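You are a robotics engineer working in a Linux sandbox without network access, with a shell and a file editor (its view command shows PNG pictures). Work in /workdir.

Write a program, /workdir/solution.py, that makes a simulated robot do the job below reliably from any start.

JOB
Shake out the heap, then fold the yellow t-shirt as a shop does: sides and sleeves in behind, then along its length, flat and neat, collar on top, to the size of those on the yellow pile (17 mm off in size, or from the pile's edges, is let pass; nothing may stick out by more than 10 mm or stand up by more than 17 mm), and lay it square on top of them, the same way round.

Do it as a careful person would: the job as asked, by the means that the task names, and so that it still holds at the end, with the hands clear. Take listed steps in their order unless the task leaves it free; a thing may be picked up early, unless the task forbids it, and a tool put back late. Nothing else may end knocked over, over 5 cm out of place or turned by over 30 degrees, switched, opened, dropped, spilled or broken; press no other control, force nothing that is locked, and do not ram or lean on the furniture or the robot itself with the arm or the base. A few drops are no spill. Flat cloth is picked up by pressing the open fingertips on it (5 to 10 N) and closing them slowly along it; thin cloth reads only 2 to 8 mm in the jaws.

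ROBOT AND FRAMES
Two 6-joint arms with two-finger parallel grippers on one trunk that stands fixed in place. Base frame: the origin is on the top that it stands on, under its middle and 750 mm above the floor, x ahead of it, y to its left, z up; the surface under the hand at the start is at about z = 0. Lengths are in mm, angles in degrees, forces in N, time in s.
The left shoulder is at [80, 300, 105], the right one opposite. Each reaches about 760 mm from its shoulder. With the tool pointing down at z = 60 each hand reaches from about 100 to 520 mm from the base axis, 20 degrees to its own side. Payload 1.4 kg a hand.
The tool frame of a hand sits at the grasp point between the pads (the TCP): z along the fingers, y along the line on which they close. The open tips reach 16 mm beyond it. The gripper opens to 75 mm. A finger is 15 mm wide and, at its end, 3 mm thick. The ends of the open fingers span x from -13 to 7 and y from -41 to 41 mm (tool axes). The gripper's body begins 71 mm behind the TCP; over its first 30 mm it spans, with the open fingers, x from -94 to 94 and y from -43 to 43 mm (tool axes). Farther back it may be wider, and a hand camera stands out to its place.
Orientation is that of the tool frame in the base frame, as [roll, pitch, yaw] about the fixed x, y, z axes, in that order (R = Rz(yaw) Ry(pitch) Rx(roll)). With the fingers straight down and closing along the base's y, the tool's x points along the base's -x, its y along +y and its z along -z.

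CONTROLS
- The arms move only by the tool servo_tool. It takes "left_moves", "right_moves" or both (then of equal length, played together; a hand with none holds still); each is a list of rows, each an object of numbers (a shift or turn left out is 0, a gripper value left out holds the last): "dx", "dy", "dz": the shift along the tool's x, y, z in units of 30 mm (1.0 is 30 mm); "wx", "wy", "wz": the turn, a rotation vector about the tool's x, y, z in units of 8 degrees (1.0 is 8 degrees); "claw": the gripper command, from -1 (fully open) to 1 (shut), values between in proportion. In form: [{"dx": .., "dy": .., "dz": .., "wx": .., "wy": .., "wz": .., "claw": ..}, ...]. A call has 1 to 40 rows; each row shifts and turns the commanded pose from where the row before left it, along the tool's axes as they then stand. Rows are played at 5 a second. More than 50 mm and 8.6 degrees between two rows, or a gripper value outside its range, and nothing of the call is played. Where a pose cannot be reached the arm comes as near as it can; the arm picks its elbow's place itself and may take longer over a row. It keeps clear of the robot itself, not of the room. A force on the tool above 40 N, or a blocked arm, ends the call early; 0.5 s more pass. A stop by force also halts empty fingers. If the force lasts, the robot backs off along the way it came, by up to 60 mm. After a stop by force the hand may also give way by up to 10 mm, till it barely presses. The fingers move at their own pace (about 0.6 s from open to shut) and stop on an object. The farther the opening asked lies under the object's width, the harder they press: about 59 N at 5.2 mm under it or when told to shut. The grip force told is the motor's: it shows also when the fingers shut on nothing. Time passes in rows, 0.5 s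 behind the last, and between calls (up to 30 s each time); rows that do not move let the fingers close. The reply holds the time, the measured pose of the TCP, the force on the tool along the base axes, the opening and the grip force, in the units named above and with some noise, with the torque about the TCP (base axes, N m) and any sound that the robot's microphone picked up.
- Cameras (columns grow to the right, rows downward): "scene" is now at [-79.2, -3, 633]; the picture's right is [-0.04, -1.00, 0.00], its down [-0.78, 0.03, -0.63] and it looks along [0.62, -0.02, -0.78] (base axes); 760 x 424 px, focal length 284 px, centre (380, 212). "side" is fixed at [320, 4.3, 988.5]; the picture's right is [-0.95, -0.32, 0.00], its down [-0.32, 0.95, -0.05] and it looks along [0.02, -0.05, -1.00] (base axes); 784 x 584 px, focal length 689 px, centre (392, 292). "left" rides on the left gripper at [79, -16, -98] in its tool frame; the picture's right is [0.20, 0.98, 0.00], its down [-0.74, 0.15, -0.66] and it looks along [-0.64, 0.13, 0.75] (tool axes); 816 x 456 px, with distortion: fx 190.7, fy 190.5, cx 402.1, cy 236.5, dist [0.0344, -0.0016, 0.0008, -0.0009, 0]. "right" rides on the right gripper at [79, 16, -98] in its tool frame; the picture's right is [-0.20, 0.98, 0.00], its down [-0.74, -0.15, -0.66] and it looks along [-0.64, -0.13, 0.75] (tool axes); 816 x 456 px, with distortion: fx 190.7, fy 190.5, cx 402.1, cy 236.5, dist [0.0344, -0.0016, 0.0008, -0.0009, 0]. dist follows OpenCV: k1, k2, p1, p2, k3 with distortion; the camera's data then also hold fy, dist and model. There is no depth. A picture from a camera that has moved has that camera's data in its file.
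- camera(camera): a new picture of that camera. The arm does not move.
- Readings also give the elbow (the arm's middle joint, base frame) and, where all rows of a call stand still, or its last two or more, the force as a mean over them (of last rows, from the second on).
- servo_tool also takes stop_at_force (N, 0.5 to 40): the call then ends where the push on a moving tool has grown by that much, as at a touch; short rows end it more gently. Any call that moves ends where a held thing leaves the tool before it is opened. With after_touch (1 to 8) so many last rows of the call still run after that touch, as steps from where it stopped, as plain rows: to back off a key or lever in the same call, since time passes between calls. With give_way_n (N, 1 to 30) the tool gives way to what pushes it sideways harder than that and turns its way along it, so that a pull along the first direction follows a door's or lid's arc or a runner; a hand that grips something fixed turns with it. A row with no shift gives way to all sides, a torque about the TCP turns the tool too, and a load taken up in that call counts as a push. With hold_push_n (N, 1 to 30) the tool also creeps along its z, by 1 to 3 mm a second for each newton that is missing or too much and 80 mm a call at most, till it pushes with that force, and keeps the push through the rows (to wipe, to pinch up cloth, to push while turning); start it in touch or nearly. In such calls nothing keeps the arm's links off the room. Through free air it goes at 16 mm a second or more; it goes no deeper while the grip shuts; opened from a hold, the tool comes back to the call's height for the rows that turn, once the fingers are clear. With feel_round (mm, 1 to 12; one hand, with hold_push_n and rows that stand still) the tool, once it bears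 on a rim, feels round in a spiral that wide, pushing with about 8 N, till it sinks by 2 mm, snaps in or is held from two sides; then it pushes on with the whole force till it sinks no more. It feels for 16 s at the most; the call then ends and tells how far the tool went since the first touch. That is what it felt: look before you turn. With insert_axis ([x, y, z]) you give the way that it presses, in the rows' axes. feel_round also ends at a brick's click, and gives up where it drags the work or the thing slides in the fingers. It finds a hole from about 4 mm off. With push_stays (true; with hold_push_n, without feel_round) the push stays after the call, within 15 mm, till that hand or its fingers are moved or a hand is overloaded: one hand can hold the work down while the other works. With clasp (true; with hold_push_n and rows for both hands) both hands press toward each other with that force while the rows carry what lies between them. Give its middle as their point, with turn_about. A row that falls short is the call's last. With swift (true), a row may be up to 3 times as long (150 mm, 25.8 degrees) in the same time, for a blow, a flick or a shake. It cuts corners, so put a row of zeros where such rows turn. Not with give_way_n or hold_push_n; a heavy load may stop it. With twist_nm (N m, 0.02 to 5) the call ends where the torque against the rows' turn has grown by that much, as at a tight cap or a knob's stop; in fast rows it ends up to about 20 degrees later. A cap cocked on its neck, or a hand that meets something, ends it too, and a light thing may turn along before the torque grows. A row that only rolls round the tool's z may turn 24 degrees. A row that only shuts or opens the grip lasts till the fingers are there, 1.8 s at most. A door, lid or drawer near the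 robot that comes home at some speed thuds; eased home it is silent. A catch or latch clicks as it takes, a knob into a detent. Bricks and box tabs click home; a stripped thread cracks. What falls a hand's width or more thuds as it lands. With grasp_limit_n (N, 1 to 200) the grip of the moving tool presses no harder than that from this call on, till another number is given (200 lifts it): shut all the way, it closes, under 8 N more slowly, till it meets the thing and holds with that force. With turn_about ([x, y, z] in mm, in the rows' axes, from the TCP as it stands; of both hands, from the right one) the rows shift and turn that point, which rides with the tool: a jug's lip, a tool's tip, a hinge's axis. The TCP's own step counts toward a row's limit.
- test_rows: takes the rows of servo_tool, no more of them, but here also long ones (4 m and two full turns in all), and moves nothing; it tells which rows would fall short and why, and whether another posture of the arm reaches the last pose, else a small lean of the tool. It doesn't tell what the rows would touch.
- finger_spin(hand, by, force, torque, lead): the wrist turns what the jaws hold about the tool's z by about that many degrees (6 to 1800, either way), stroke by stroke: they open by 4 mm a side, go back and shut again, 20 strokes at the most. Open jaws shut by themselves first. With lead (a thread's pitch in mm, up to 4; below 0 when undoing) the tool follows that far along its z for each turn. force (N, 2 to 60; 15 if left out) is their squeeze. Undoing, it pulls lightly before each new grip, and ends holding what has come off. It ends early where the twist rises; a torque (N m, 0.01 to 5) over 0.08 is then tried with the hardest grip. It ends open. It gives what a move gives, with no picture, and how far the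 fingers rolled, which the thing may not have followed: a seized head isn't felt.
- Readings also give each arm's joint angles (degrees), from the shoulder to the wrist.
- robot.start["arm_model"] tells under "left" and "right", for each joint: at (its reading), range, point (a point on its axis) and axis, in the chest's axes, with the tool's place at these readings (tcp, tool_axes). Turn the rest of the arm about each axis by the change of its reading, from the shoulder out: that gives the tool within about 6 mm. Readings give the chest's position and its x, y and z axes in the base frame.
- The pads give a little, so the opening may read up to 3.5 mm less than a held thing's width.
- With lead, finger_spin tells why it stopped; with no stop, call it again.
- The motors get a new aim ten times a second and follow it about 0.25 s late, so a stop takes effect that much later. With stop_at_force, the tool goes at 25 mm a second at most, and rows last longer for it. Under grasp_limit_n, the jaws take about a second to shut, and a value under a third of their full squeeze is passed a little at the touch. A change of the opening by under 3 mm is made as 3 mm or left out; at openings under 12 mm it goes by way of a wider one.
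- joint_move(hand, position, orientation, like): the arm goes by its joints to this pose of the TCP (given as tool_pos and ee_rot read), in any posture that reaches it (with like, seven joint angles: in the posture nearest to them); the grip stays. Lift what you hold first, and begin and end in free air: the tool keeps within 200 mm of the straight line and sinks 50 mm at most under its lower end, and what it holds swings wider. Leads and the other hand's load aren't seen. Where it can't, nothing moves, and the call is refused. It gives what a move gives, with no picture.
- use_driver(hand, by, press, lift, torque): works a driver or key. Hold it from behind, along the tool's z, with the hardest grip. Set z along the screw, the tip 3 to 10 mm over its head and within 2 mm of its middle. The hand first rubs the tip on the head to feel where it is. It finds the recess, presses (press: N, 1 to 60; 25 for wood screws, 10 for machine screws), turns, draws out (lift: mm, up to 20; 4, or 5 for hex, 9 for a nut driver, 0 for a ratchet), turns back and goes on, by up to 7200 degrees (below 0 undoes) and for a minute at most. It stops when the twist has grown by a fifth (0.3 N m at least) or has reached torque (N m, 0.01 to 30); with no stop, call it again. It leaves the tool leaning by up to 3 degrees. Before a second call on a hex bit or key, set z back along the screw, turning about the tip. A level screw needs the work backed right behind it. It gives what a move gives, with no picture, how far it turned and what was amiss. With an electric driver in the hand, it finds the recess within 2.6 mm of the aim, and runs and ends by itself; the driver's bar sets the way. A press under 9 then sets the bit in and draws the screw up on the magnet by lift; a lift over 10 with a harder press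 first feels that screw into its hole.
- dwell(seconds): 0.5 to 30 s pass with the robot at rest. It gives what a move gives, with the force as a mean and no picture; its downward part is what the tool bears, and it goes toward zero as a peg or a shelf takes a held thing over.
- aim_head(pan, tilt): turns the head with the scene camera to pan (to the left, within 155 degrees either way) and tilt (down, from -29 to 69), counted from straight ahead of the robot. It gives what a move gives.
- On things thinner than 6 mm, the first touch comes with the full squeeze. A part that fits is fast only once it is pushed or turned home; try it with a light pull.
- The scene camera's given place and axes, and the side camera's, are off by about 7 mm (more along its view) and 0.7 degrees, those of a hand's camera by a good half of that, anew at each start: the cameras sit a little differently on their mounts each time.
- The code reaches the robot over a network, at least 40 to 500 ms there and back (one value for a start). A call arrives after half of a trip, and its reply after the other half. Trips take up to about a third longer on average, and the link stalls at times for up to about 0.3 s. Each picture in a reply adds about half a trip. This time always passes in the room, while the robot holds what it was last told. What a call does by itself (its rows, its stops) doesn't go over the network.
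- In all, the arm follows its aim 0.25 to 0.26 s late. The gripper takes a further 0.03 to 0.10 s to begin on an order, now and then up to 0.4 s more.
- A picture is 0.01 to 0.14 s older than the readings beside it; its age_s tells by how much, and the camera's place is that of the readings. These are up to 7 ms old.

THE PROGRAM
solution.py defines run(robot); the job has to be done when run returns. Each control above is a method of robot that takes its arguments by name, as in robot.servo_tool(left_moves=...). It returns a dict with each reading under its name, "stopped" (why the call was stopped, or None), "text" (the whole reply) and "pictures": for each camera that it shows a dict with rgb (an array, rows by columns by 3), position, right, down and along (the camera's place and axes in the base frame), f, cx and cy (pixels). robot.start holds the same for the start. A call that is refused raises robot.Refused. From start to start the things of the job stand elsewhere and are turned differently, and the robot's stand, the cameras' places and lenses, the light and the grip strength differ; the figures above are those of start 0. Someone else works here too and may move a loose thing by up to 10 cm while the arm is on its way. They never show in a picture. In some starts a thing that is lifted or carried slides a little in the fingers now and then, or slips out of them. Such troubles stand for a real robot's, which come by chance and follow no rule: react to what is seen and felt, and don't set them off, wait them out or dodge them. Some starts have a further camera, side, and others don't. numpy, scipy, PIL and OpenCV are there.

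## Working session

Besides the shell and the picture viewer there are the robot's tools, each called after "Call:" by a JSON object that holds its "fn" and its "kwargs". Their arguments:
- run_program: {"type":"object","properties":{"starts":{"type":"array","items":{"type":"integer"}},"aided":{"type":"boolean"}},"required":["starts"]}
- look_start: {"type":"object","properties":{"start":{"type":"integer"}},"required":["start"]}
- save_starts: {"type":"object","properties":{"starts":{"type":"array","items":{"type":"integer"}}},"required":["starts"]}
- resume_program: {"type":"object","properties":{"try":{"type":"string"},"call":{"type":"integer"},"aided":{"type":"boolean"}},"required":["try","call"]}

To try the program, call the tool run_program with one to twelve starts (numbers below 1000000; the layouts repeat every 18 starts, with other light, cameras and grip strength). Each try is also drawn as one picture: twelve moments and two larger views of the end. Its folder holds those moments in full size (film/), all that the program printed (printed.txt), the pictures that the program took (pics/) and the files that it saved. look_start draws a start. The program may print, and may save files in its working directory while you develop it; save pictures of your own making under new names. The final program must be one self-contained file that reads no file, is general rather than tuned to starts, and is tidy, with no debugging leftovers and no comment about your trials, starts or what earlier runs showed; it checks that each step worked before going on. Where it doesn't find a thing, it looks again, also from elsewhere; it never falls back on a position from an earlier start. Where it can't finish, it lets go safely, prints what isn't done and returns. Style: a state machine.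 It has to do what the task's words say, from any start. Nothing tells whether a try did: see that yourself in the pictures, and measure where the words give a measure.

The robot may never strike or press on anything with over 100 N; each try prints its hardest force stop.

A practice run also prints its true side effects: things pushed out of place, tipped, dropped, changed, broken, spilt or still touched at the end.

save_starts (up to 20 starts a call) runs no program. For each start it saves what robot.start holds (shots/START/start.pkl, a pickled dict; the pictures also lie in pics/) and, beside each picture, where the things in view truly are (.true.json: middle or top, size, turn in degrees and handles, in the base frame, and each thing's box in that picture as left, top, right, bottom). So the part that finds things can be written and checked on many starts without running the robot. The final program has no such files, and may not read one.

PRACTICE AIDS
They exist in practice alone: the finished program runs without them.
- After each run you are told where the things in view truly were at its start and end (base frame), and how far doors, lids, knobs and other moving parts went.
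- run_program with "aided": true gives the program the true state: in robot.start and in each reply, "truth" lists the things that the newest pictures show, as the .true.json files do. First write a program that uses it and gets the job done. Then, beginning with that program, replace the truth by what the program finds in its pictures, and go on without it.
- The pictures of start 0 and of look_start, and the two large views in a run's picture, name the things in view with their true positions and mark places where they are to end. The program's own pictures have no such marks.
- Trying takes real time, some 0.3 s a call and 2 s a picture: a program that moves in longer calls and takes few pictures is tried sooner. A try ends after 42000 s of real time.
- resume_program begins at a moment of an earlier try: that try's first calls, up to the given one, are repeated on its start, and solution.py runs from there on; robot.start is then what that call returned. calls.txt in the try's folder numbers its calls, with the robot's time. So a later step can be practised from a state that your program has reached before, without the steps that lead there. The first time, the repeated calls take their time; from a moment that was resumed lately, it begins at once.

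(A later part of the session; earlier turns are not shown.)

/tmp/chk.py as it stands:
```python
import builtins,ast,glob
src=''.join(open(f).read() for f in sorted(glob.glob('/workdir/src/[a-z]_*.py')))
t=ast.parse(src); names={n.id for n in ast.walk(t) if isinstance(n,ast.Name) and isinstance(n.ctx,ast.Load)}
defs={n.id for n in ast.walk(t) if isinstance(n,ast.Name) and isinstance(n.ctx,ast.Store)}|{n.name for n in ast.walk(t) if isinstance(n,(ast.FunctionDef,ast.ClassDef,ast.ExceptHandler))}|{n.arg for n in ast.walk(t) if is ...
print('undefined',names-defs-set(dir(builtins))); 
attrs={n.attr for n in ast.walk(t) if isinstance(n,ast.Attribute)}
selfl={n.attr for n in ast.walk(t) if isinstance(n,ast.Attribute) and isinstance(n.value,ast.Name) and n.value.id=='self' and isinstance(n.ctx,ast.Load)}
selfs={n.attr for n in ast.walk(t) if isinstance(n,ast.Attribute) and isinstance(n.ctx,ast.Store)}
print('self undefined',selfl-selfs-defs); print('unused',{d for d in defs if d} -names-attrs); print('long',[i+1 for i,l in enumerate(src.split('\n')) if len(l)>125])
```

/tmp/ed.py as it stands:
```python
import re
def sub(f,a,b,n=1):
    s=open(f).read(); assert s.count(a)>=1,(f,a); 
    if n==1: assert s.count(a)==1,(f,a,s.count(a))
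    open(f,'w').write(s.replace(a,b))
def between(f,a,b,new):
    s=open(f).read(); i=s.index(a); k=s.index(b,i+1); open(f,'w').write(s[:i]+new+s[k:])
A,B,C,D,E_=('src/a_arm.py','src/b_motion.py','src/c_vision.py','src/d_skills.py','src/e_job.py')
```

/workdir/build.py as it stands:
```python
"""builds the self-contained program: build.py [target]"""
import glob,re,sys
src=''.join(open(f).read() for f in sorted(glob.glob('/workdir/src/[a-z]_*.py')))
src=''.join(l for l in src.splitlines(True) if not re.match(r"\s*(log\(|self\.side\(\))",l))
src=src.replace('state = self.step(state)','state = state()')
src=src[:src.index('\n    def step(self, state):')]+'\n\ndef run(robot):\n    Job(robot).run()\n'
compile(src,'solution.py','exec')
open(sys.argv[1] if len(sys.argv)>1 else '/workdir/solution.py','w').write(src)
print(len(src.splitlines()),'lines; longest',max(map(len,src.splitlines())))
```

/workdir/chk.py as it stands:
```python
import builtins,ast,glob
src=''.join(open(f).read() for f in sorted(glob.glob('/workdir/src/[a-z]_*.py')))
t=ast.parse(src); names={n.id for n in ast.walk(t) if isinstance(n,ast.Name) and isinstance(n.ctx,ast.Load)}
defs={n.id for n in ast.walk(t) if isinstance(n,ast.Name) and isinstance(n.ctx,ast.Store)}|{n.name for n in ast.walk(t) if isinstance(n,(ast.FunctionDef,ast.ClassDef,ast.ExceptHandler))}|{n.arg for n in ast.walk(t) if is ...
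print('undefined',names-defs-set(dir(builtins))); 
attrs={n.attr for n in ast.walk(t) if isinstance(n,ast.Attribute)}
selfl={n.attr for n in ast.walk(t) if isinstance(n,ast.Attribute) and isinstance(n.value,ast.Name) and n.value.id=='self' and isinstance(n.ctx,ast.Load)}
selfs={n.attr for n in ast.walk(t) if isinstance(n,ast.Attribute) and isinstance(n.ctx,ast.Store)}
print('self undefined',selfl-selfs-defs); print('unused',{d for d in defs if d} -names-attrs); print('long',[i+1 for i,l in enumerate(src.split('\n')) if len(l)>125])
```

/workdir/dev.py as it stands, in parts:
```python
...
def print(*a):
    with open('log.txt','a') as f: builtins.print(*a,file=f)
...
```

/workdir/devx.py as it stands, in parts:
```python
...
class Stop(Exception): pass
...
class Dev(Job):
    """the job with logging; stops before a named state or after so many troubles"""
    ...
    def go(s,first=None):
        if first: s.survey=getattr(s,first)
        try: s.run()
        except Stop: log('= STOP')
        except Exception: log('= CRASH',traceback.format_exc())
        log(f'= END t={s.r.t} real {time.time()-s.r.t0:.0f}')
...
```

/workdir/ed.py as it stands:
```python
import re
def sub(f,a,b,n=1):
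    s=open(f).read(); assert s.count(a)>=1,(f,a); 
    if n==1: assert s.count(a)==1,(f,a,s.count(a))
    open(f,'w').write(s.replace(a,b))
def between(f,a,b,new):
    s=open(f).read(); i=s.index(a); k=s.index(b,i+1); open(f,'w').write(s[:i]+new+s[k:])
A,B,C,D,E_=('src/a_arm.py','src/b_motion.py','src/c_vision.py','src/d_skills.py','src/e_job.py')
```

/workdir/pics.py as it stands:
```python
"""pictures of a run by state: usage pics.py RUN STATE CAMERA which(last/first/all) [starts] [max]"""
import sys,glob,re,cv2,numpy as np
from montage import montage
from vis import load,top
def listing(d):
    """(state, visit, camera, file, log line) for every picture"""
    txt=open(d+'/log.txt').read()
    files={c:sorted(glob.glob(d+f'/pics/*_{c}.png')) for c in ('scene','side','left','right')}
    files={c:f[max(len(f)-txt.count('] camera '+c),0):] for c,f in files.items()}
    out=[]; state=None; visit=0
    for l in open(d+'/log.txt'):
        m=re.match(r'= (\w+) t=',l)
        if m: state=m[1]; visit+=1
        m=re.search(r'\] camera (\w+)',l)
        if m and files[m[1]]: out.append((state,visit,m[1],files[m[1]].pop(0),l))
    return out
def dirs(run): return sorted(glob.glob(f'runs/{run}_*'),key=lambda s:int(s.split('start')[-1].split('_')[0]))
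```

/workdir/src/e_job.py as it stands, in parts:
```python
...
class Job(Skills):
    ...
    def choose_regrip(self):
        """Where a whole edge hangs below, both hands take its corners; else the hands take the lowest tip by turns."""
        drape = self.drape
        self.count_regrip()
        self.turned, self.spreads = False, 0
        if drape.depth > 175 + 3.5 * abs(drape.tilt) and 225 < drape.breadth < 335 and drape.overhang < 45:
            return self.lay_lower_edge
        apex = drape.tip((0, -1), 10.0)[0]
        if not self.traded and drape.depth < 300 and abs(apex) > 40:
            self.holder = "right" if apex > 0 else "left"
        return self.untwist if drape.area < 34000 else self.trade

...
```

View /workdir/v/b.png

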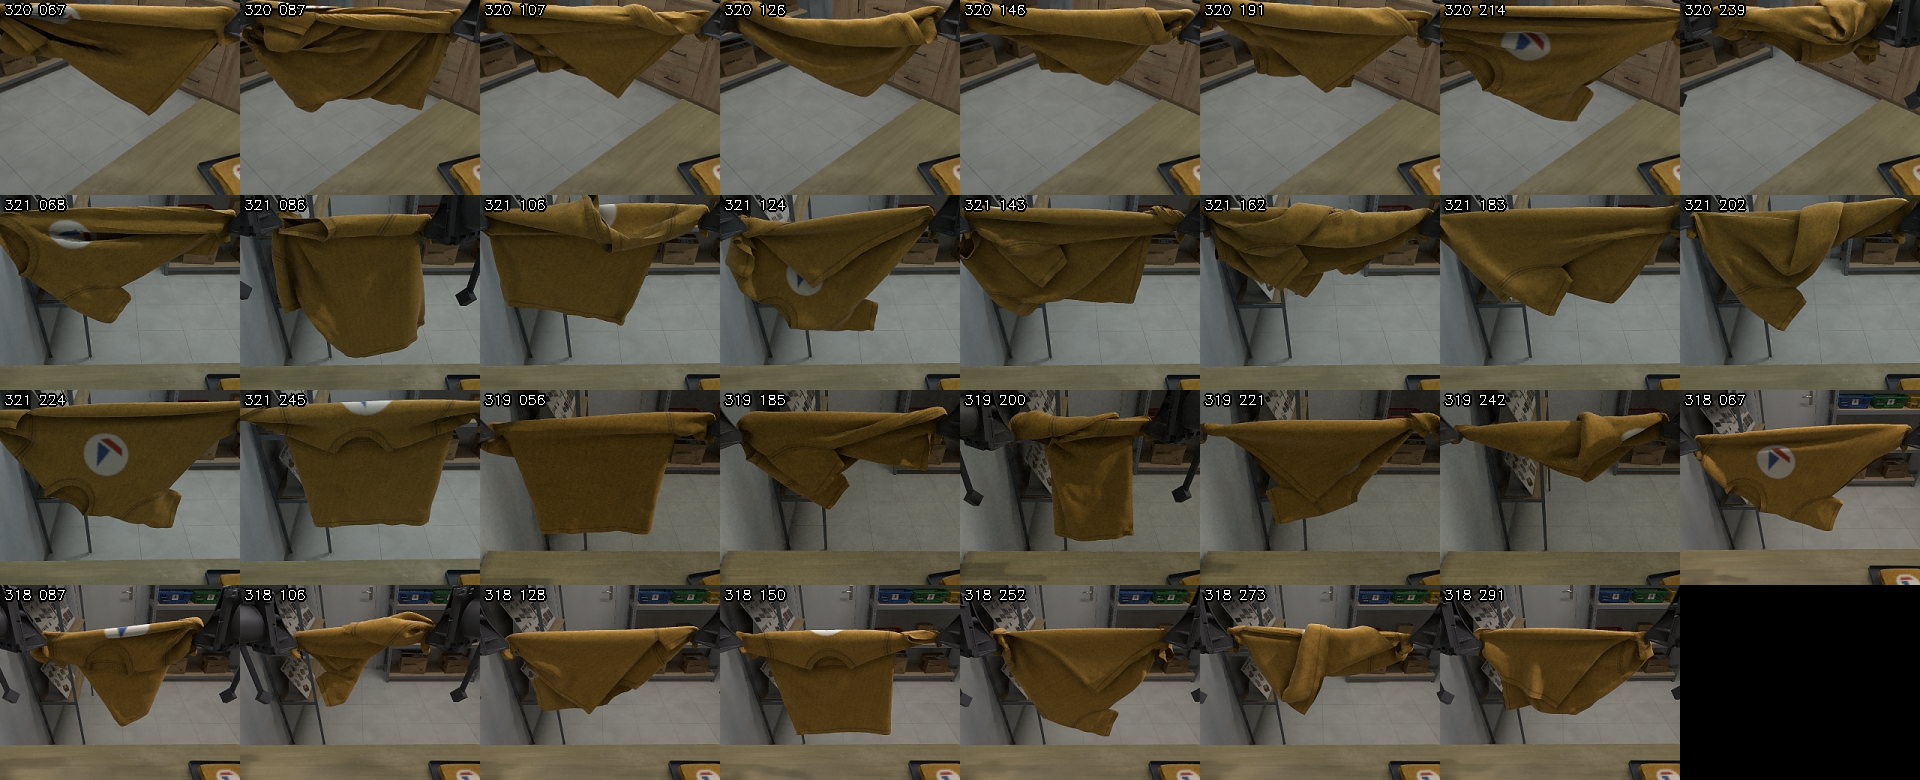

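```bash
cd /workdir && python - <<'E'
exec(open('/workdir/ed.py').read())
sub(E_,'''drape.depth > 175 + 3.5 * abs(drape.tilt)''','''drape.depth > max(175, 150 + 4.3 * abs(drape.tilt))''')
E
python build.py && python chk.py; for m in plain slant shallow; do OMP_NUM_THREADS=1 timeout 200 python dry5.py $m 2>&1 | grep -i "TROUBLE\|Error" | head -3; done; cp solution.py /tmp/solution_v3.py; rm -rf /tmp/src_v3; cp -r src /tmp/src_v3
cat > solution.py <<'E'
exec(open('/workdir/devx.py').read())
_log=log
T0=time.time()
try:
    with open('/workdir/slots/t0','x') as _f: _f.write(str(T0))
except OSError:
    try: T0=float(open('/workdir/slots/t0').read())
    except (OSError,ValueError): pass
def log(*a):
    _log(*a)
    if time.time()-T0>9000 and str(a[0]).startswith(' #'): raise Stop()
@guarded
def run(robot):
    j=Dev(robot); j.limit=1e9; j.max_troubles=99; j.top=lambda: None; j.go()
E
cp solution.py /tmp/wrapper.py; python -c "exec(open('solution.py').read()); print('ok')"; rm -f /workdir/slots/t0; ps aux --sort=-%cpu | head -4 | cut -c1-160
```

```text
1648 lines; longest 124
undefined {'log', 'I'}
self undefined set()
unused {'Job', '_', 'run'}
long [1083, 1334, 1413, 1481, 1596]
ok
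USER       PID %CPU %MEM    VSZ   RSS TTY      STAT START   TIME COMMAND
root         1  0.4  0.3  67164 14768 ?        S<Ll Jan02   6:26 /process_api --firecracker-init --addr 0.0.0.0:2024 --max-ws-buffer-size 32768 --block-local-co
root      9918  0.3  0.0      0     0 ?        I    19:53   0:27 [kdamond.0]
```

Call:
{"fn": "run_program", "kwargs": {"starts": [323,324,325,326]}}

```text
start 323: the program ran to its end; ended at 1253 s after 647 calls; force stops 0; side effects: rs tray was pushed out of place; rs tee is still touched; picture: runs/076_start323/film.png
truly, at the start (base frame, mm): yellow t-shirt middle [327.0, 85.0, 33.0], its own corners (two of the hem, then the upper outer ends) [[347.0, 100.0, 1.0], [326.0, 52.0, 2.0], [338.0, -6.0, 1.0], [292.0, 144.0, 1.0]], the middle of its top edge [323.0, 59.0, 69.0], 18% lying open; folded yellow t-shirt middle [299.0, -328.0, 35.0], turned 115.0 degrees; folded yellow t-shirt middle [296.0, -321.0, 14.0], turned 113.0 degrees; stock tray middle [298.0, -325.0, 11.0], turned 114.0 degrees
truly, at the end (base frame, mm): yellow t-shirt middle [426.0, 27.0, 374.0], its own corners (two of the hem, then the upper outer ends) [[468.0, -105.0, 195.0], [457.0, 73.0, 164.0], [458.0, 105.0, 356.0], [411.0, -124.0, 459.0]], the middle of its top edge [398.0, 102.0, 476.0], 14% lying open
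check_stack: the shirt does not lie square on the pile

start 324: the program ran to its end; ended at 445 s after 209 calls; force stops 0; side effects: none; picture: runs/076_start324/film.png
truly, at the start (base frame, mm): yellow t-shirt middle [381.0, 74.0, 33.0], its own corners (two of the hem, then the upper outer ends) [[393.0, 96.0, 1.0], [394.0, 44.0, 2.0], [430.0, -3.0, 1.0], [323.0, 112.0, 1.0]], the middle of its top edge [388.0, 49.0, 69.0], 18% lying open; folded yellow t-shirt middle [365.0, -352.0, 35.0], turned 111.0 degrees; folded yellow t-shirt middle [362.0, -348.0, 14.0], turned 109.0 degrees; stock tray middle [364.0, -349.0, 11.0], turned 110.0 degrees
truly, at the end (base frame, mm): yellow t-shirt middle [389.0, -345.0, 58.0], its own corners (two of the hem, then the upper outer ends) [[318.0, -416.0, 50.0], [294.0, -337.0, 51.0], [312.0, -307.0, 64.0], [356.0, -368.0, 55.0]], the middle of its top edge [277.0, -370.0, 47.0], 28% lying open; folded yellow t-shirt middle [386.0, -349.0, 35.0], turned 110.0 degrees; folded yellow t-shirt middle [383.0, -345.0, 14.0], turned 108.0 degrees; stock tray middle [384.0, -346.0, 11.0], turned 110.0 degrees
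done: the shirt lies folded on the pile

start 325: the program ran to its end; ended at 517 s after 255 calls; force stops 0; side effects: none; picture: runs/076_start325/film.png
truly, at the start (base frame, mm): yellow t-shirt middle [381.0, -38.0, 33.0], its own corners (two of the hem, then the upper outer ends) [[398.0, -19.0, 1.0], [385.0, -70.0, 2.0], [409.0, -125.0, 1.0], [335.0, 14.0, 1.0]], the middle of its top edge [381.0, -64.0, 69.0], 18% lying open; folded yellow t-shirt middle [323.0, -430.0, 35.0], turned 84.0 degrees; folded yellow t-shirt middle [323.0, -419.0, 14.0], turned 82.0 degrees; stock tray middle [323.0, -427.0, 11.0], turned 83.0 degrees
truly, at the end (base frame, mm): yellow t-shirt middle [336.0, -445.0, 57.0], its own corners (two of the hem, then the upper outer ends) [[238.0, -486.0, 51.0], [246.0, -382.0, 55.0], [286.0, -393.0, 63.0], [282.0, -492.0, 58.0]], the middle of its top edge [229.0, -422.0, 47.0], 27% lying open; folded yellow t-shirt middle [340.0, -437.0, 35.0], turned 83.0 degrees; folded yellow t-shirt middle [339.0, -425.0, 14.0], turned 82.0 degrees; stock tray middle [339.0, -433.0, 11.0], turned 83.0 degrees
done: the shirt lies folded on the pile

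start 326: the program ran to its end; ended at 568 s after 293 calls; force stops 0; side effects: none; picture: runs/076_start326/film.png
truly, at the start (base frame, mm): yellow t-shirt middle [352.0, 95.0, 33.0], its own corners (two of the hem, then the upper outer ends) [[365.0, 117.0, 1.0], [364.0, 65.0, 2.0], [399.0, 17.0, 1.0], [296.0, 136.0, 1.0]], the middle of its top edge [359.0, 70.0, 69.0], 18% lying open; folded yellow t-shirt middle [308.0, -399.0, 35.0], turned 72.0 degrees; folded yellow t-shirt middle [310.0, -394.0, 14.0], turned 70.0 degrees; stock tray middle [309.0, -396.0, 11.0], turned 71.0 degrees
truly, at the end (base frame, mm): yellow t-shirt middle [317.0, -401.0, 57.0], its own corners (two of the hem, then the upper outer ends) [[219.0, -405.0, 50.0], [241.0, -328.0, 52.0], [290.0, -404.0, 64.0], [280.0, -392.0, 62.0]], the middle of its top edge [213.0, -347.0, 46.0], 29% lying open; folded yellow t-shirt middle [314.0, -397.0, 35.0], turned 71.0 degrees; folded yellow t-shirt middle [316.0, -393.0, 14.0], turned 69.0 degrees; stock tray middle [316.0, -391.0, 11.0], turned 70.0 degrees
done: the shirt lies folded on the pile
```

```bash
cd /workdir && python build.py; for d in runs/076_*; do echo "== $d"; grep "^= " $d/log.txt | grep -v "^=   hang area\|^=   side\|None\|choose_regrip\|^= stretch" | cut -c1-170 | sed 's/ #[0-9]*$//; s/\.[0-9]$//' | tr '\n' '|' | sed 's/= //g; s/  */ /g'; echo; done; python /tmp/cs4.py 076
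```

```text
1648 lines; longest 124
== runs/076_start323
survey t=0|park_tray t=5| tray [-1, 2] 3 twist 0|grab_heap t=23|hang t=38|hang t=64|trade t=98|trade t=126|trade t=160|lay_lower_edge t=195| lay from 190 350|take_hem t=202| hem half 160|lay_lower_edge t=226| lay from 190 350|take_hem t=233| hem half 162|trade t=256|trade t=289|trade t=322|trade t=351|trade t=386|untwist t=418|hang t=420|hang t=446|untwist t=475|hang t=477|trade t=506|trade t=536|trade t=566|trade t=599|untwist t=629|hang t=631|trade t=660|lay_lower_edge t=694| lay from 190 350|take_hem t=701| hem half 140|turn_over t=722|take_hem t=745| hem half 133|spread t=770|check_spread t=786| spread [411, 154, 178, 168, 6] [124, 1]|fold_side t=787| cuff [338, 179]| crowding [0.4]|fold_side t=819| cuff [332, -165]| crowding [2.1, 0.0]|fold_length t=848| strip [412, 87, 6] [123, 0] [[75, -81], [89, -89], [90, -93], [84, -90]]| crowding [0.7, 0.6]| retry the fingers hold too little| strip [412, 88, 6] [118, 1] [[77, -85], [89, -89], [91, -91], [88, -88]]| crowding [1.0, 0.5]| corners [[342, 78], [346, -100]] across [59, -63]| corners [[343, 80], [342, -113]] across [59, -63]|flatten t=908|check_folded t=924| bundle [221, 187, 184] [380, 15] misfit [-2, 3] bulge 6|fetch_tray t=924| tray [0, -6] -1 twist -2|sight_pile t=943| felt right [2, -7] -1| felt left [2, 0] -2|stack t=972| fold end [-107, 70]| fold end [-110, -71]| across [70, -72]|flatten_stack t=1007|check_stack t=1032| stacked bare [223, 181] print [-15, 5] over [[0, 8], [23, 8]] bulge 6|TROUBLE Spoilt the shirt does not lie square on the pile | line []|clear_pile t=1043|park_tray t=1064| tray [7, 5] -1 twist -1|grab_heap t=1082|hang t=1107|hang t=1137|hang t=1167|hang t=1192|trade t=1225|STOP|END t=1253.0 real 9031|
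== runs/076_start324
survey t=0|park_tray t=6| tray [-4, 0] 3 twist 0|grab_heap t=27|hang t=43|hang t=78|trade t=114|lay_lower_edge t=149| lay from 212.0 430|take_hem t=156| hem half 136|spread t=173|check_spread t=186| spread [439, 152, 172, 230, 0] [145, -2]|fold_side t=188| cuff [364, 171]| crowding [1.6, 0.1]|fold_side t=211| cuff [314, -217]| crowding [0.4]|fold_length t=244| strip [433, 83, 3] [139, -15] [[83, -84], [83, -83], [83, -82], [93, -81]]| crowding [0.2]| corners [[364, 86], [362, -85]] across [57, -58]| corners [[361, 92], [353, -93]] across [57, -58]|flatten t=284|check_folded t=302| bundle [202, 173, 183] [399, 0] misfit [-21, -11] bulge 3|fetch_tray t=302| tray [0, -1] -1 twist -2|sight_pile t=323| felt right [-4, -6] -4| felt left [-6, 3] 0|stack t=355| fold end [-99, 60]| fold end [-100, -67]| across [61, -66]|flatten_stack t=393|check_stack t=420| stacked bare [221, 179] print [-28, 8] over [[-2, 3], [6, 6]] bulge 5|return_tray t=428| tray [13, 1] -7 twist -1|END t=444.8 real 3197|
== runs/076_start325
survey t=0|park_tray t=5|grab_heap t=10|hang t=30|hang t=61|hang t=81|hang t=106|trade t=137|untwist t=164|hang t=166|hang t=192|lay_lower_edge t=222| lay from 190 394|take_hem t=229| hem half 144|spread t=250|check_spread t=266| spread [400, 157, 204, 186, 1] [126, 22]|fold_side t=268| cuff [370, 201]| crowding [0.2]|fold_side t=290| cuff [362, -179]| crowding [0.6]|fold_length t=317| strip [412, 85, 2] [126, 20] [[78, -80], [86, -86], [87, -88], [83, -87]]| crowding [0.7]| corners [[353, 77], [352, -90]] across [58, -51]| corners [[349, 75], [351, -90]] across [58, -51]|flatten t=352|check_folded t=369| bundle [208, 177, 183] [391, 22] misfit [-15, -7] bulge 3|fetch_tray t=369| tray [-8, 5] 3 twist 0|sight_pile t=389| felt right [-10, -21] -7| felt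 right [-10, -23] -8| felt left [-11, -14] -1| felt left [-10, -13] -2|stack t=429| fold end [-105, 65]| fold end [-103, -68]| across [65, -70]|flatten_stack t=465|check_stack t=491| stacked bare [217, 175] print [-26, -3] over [[-8, 1], [-6, 11]] bulge 3|return_tray t=499| tray [5, -5] -1 twist -2|END t=516.2 real 3831|
== runs/076_start326
survey t=0|park_tray t=4| tray [0, -10] 3 twist 0|grab_heap t=22|hang t=41|hang t=66|trade t=100|trade t=131|hang t=156|trade t=190|trade t=225|lay_lower_edge t=258| lay from 190 374|take_hem t=265| hem half 144|turn_over t=280|take_hem t=303| hem half 143|spread t=326|check_spread t=337| spread [401, 160, 190, 192, 7] [138, -9]|fold_side t=339| cuff [358, 189]| crowding [0.2]|fold_side t=363| cuff [326, -183]| crowding [0.4]|fold_length t=390| strip [422, 85, 7] [133, -11] [[75, -79], [85, -85], [89, -91], [88, -88]]| crowding [0.9, 0.3]| corners [[350, 92], [357, -91]] across [60, -57]| corners [[353, 93], [361, -94]] across [60, -57]|flatten t=427|check_folded t=444| bundle [220, 182, 182] [406, 22] misfit [-3, -2] bulge 4|fetch_tray t=444| tray [1, 3] 0 twist -2|sight_pile t=462| felt right [-8, -1] -4| felt left [-6, 8] -6|stack t=491| fold end [-111, 69]| fold end [-109, -69]| across [70, -74]|flatten_stack t=521|check_stack t=546| stacked bare [223, 180] print [-16, 5] over [[-5, 7], [4, 7]] bulge 4|return_tray t=553| tray [-3, 1] 0 twist -2|END t=568.2 real 4224|
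323 573 bare [223, 181] W50/90/100 [200, 216, 219] L [224, 237, 243] strip [162, 178, 182, 176] bundle [221, 187, 184]
324 220 bare [223, 179] W50/90/100 [188, 196, 200] L [220, 230, 230] strip [167, 166, 165, 174] bundle [202, 173, 183]
325 266 bare [216, 175] W50/90/100 [177, 185, 188] L [210, 216, 222] strip [158, 172, 175, 170] bundle [208, 177, 183]
326 304 bare [223, 180] W50/90/100 [190, 196, 198] L [219, 231, 237] strip [154, 170, 180, 176] bundle [220, 182, 182]
```

View /workdir/v/a.png

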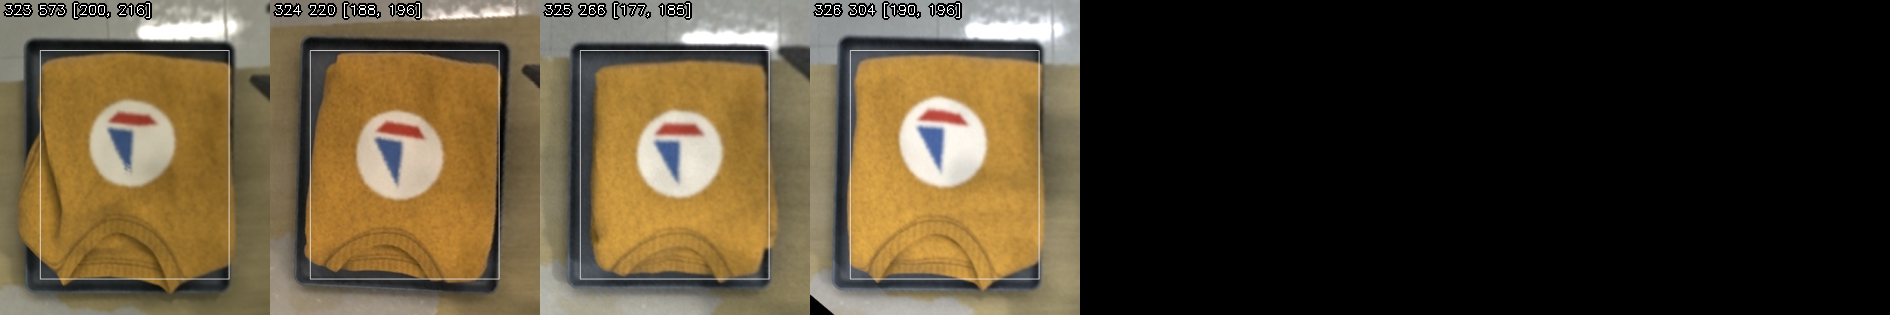

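```bash
cd /workdir && cmp solution.py /tmp/solution_v3.py && echo same-as-tested-source; diff /tmp/solution_v1.py solution.py | grep "^>" | cut -c1-130; grep -nE "open\(|exec\(|truth|self\.side\(|self\.top\(|^\s*log\(|pickle|imwrite" solution.py; grep -nE "^(import|from) |^def run" solution.py; python -c "import solution; print('imports', callable(solution.run))"; grep -h -B3 "a move was stopped" runs/075_start320/log.txt | cut -c1-330; grep -ih "thud\|slip\|left the" runs/07[56]_*/log.txt | cut -c1-160 | sort | uniq -c | head
```

```text
same-as-tested-source
>             dark = view.shows(view.dark, raised(rim.place(grid), RIM_TOP))
>             tray = pieces(ndimage.binary_opening(dark, np.ones((9, 3))), 300)
>             behind, slope = Shape(tray[0], grid).edge(1, -1, -64, 0) if tray else (-np.inf, 0.0)
>             across = behind + 32 * np.clip(slope, -0.25, 0.25)
>         for depth, low_enough in ((25, 32), (25, 32), (21, 32), (21, 32), (19, 35), (19, 35)):
>             arms.move([Leg(self.rim_goal(pile, 60, 6)), Leg(self.rim_goal(pile, depth, 6), pace=9)])
>             if arms.tcp("right")[2] < low_enough:
> FOLD_ALLOWANCE, SPRING_BACK, TAPER, ARMPIT, CUFF = 16.5, 6.0, 0.03, 250.0, 310.0
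> HEM_STANCES = ((108, 6.0), (114, 2.0), (120, 4.0))
> MOST_REGRIPS, MOST_TROUBLES, LAST_START = 36, 40, 4200.0
>     return PILE_HALF[1] - SPRING_BACK + TAPER * (np.minimum(u, ARMPIT) - CUFF)
>         keep = keep and length > (225 if len(hands) == 2 else 390 if self.regrips % 4 else 320)
>         if drape.depth > max(175, 150 + 4.3 * abs(drape.tilt)) and 225 < drape.breadth < 335 and drape.overhang < 45:
>         while (excess := np.clip(self.side_excess(side), 0, np.minimum([26, 14] - drawn, 10))).max() > 2.5:
>         if misfit.max() > 22 or misfit.min() < -32 or misfit[1:].mean() < -21:
>         if misfit.min() < -26 or misfit.max() > 16 or bulge > 11:
>         fits = abs(over).max() < 16 and -14 < over.sum(1).min() and over.sum(1).max() < 22
>         if not fits or bulge > 10 or not -36 < ahead < 12 or abs(aside) > 24:
>             return state if failures < 6 else None
>         while state is not None and len(troubles) < MOST_TROUBLES:
2:import contextlib
3:import re
5:import cv2
6:import numpy as np
7:from scipy import ndimage
8:from scipy.spatial.transform import Rotation
1647:def run(robot):
imports True
    match right [266, -85] offset [-18, 0] level 4 moved 2
 #202 [5250s t=352.4]   stopped in row 2 (right hand): the held thing left the tool; the commanded pose is now the measured one | r3 [247,-82,25] e[-3,2,17] a[0,0,32] F[0,0,1] g13.3/1
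   >> stopped in row 2 (right hand): the held thing left the tool; the commanded pose is now the measured one
=   retry a move was stopped
      1    >> stopped in row 2 (right hand): the held thing left the tool; the commanded pose is now the measured one
      1  #202 [5250s t=352.4]   stopped in row 2 (right hand): the held thing left the tool; the commanded pose is now the measured one | r3 [247,-82,25] e[-3,2,17] a[0
```

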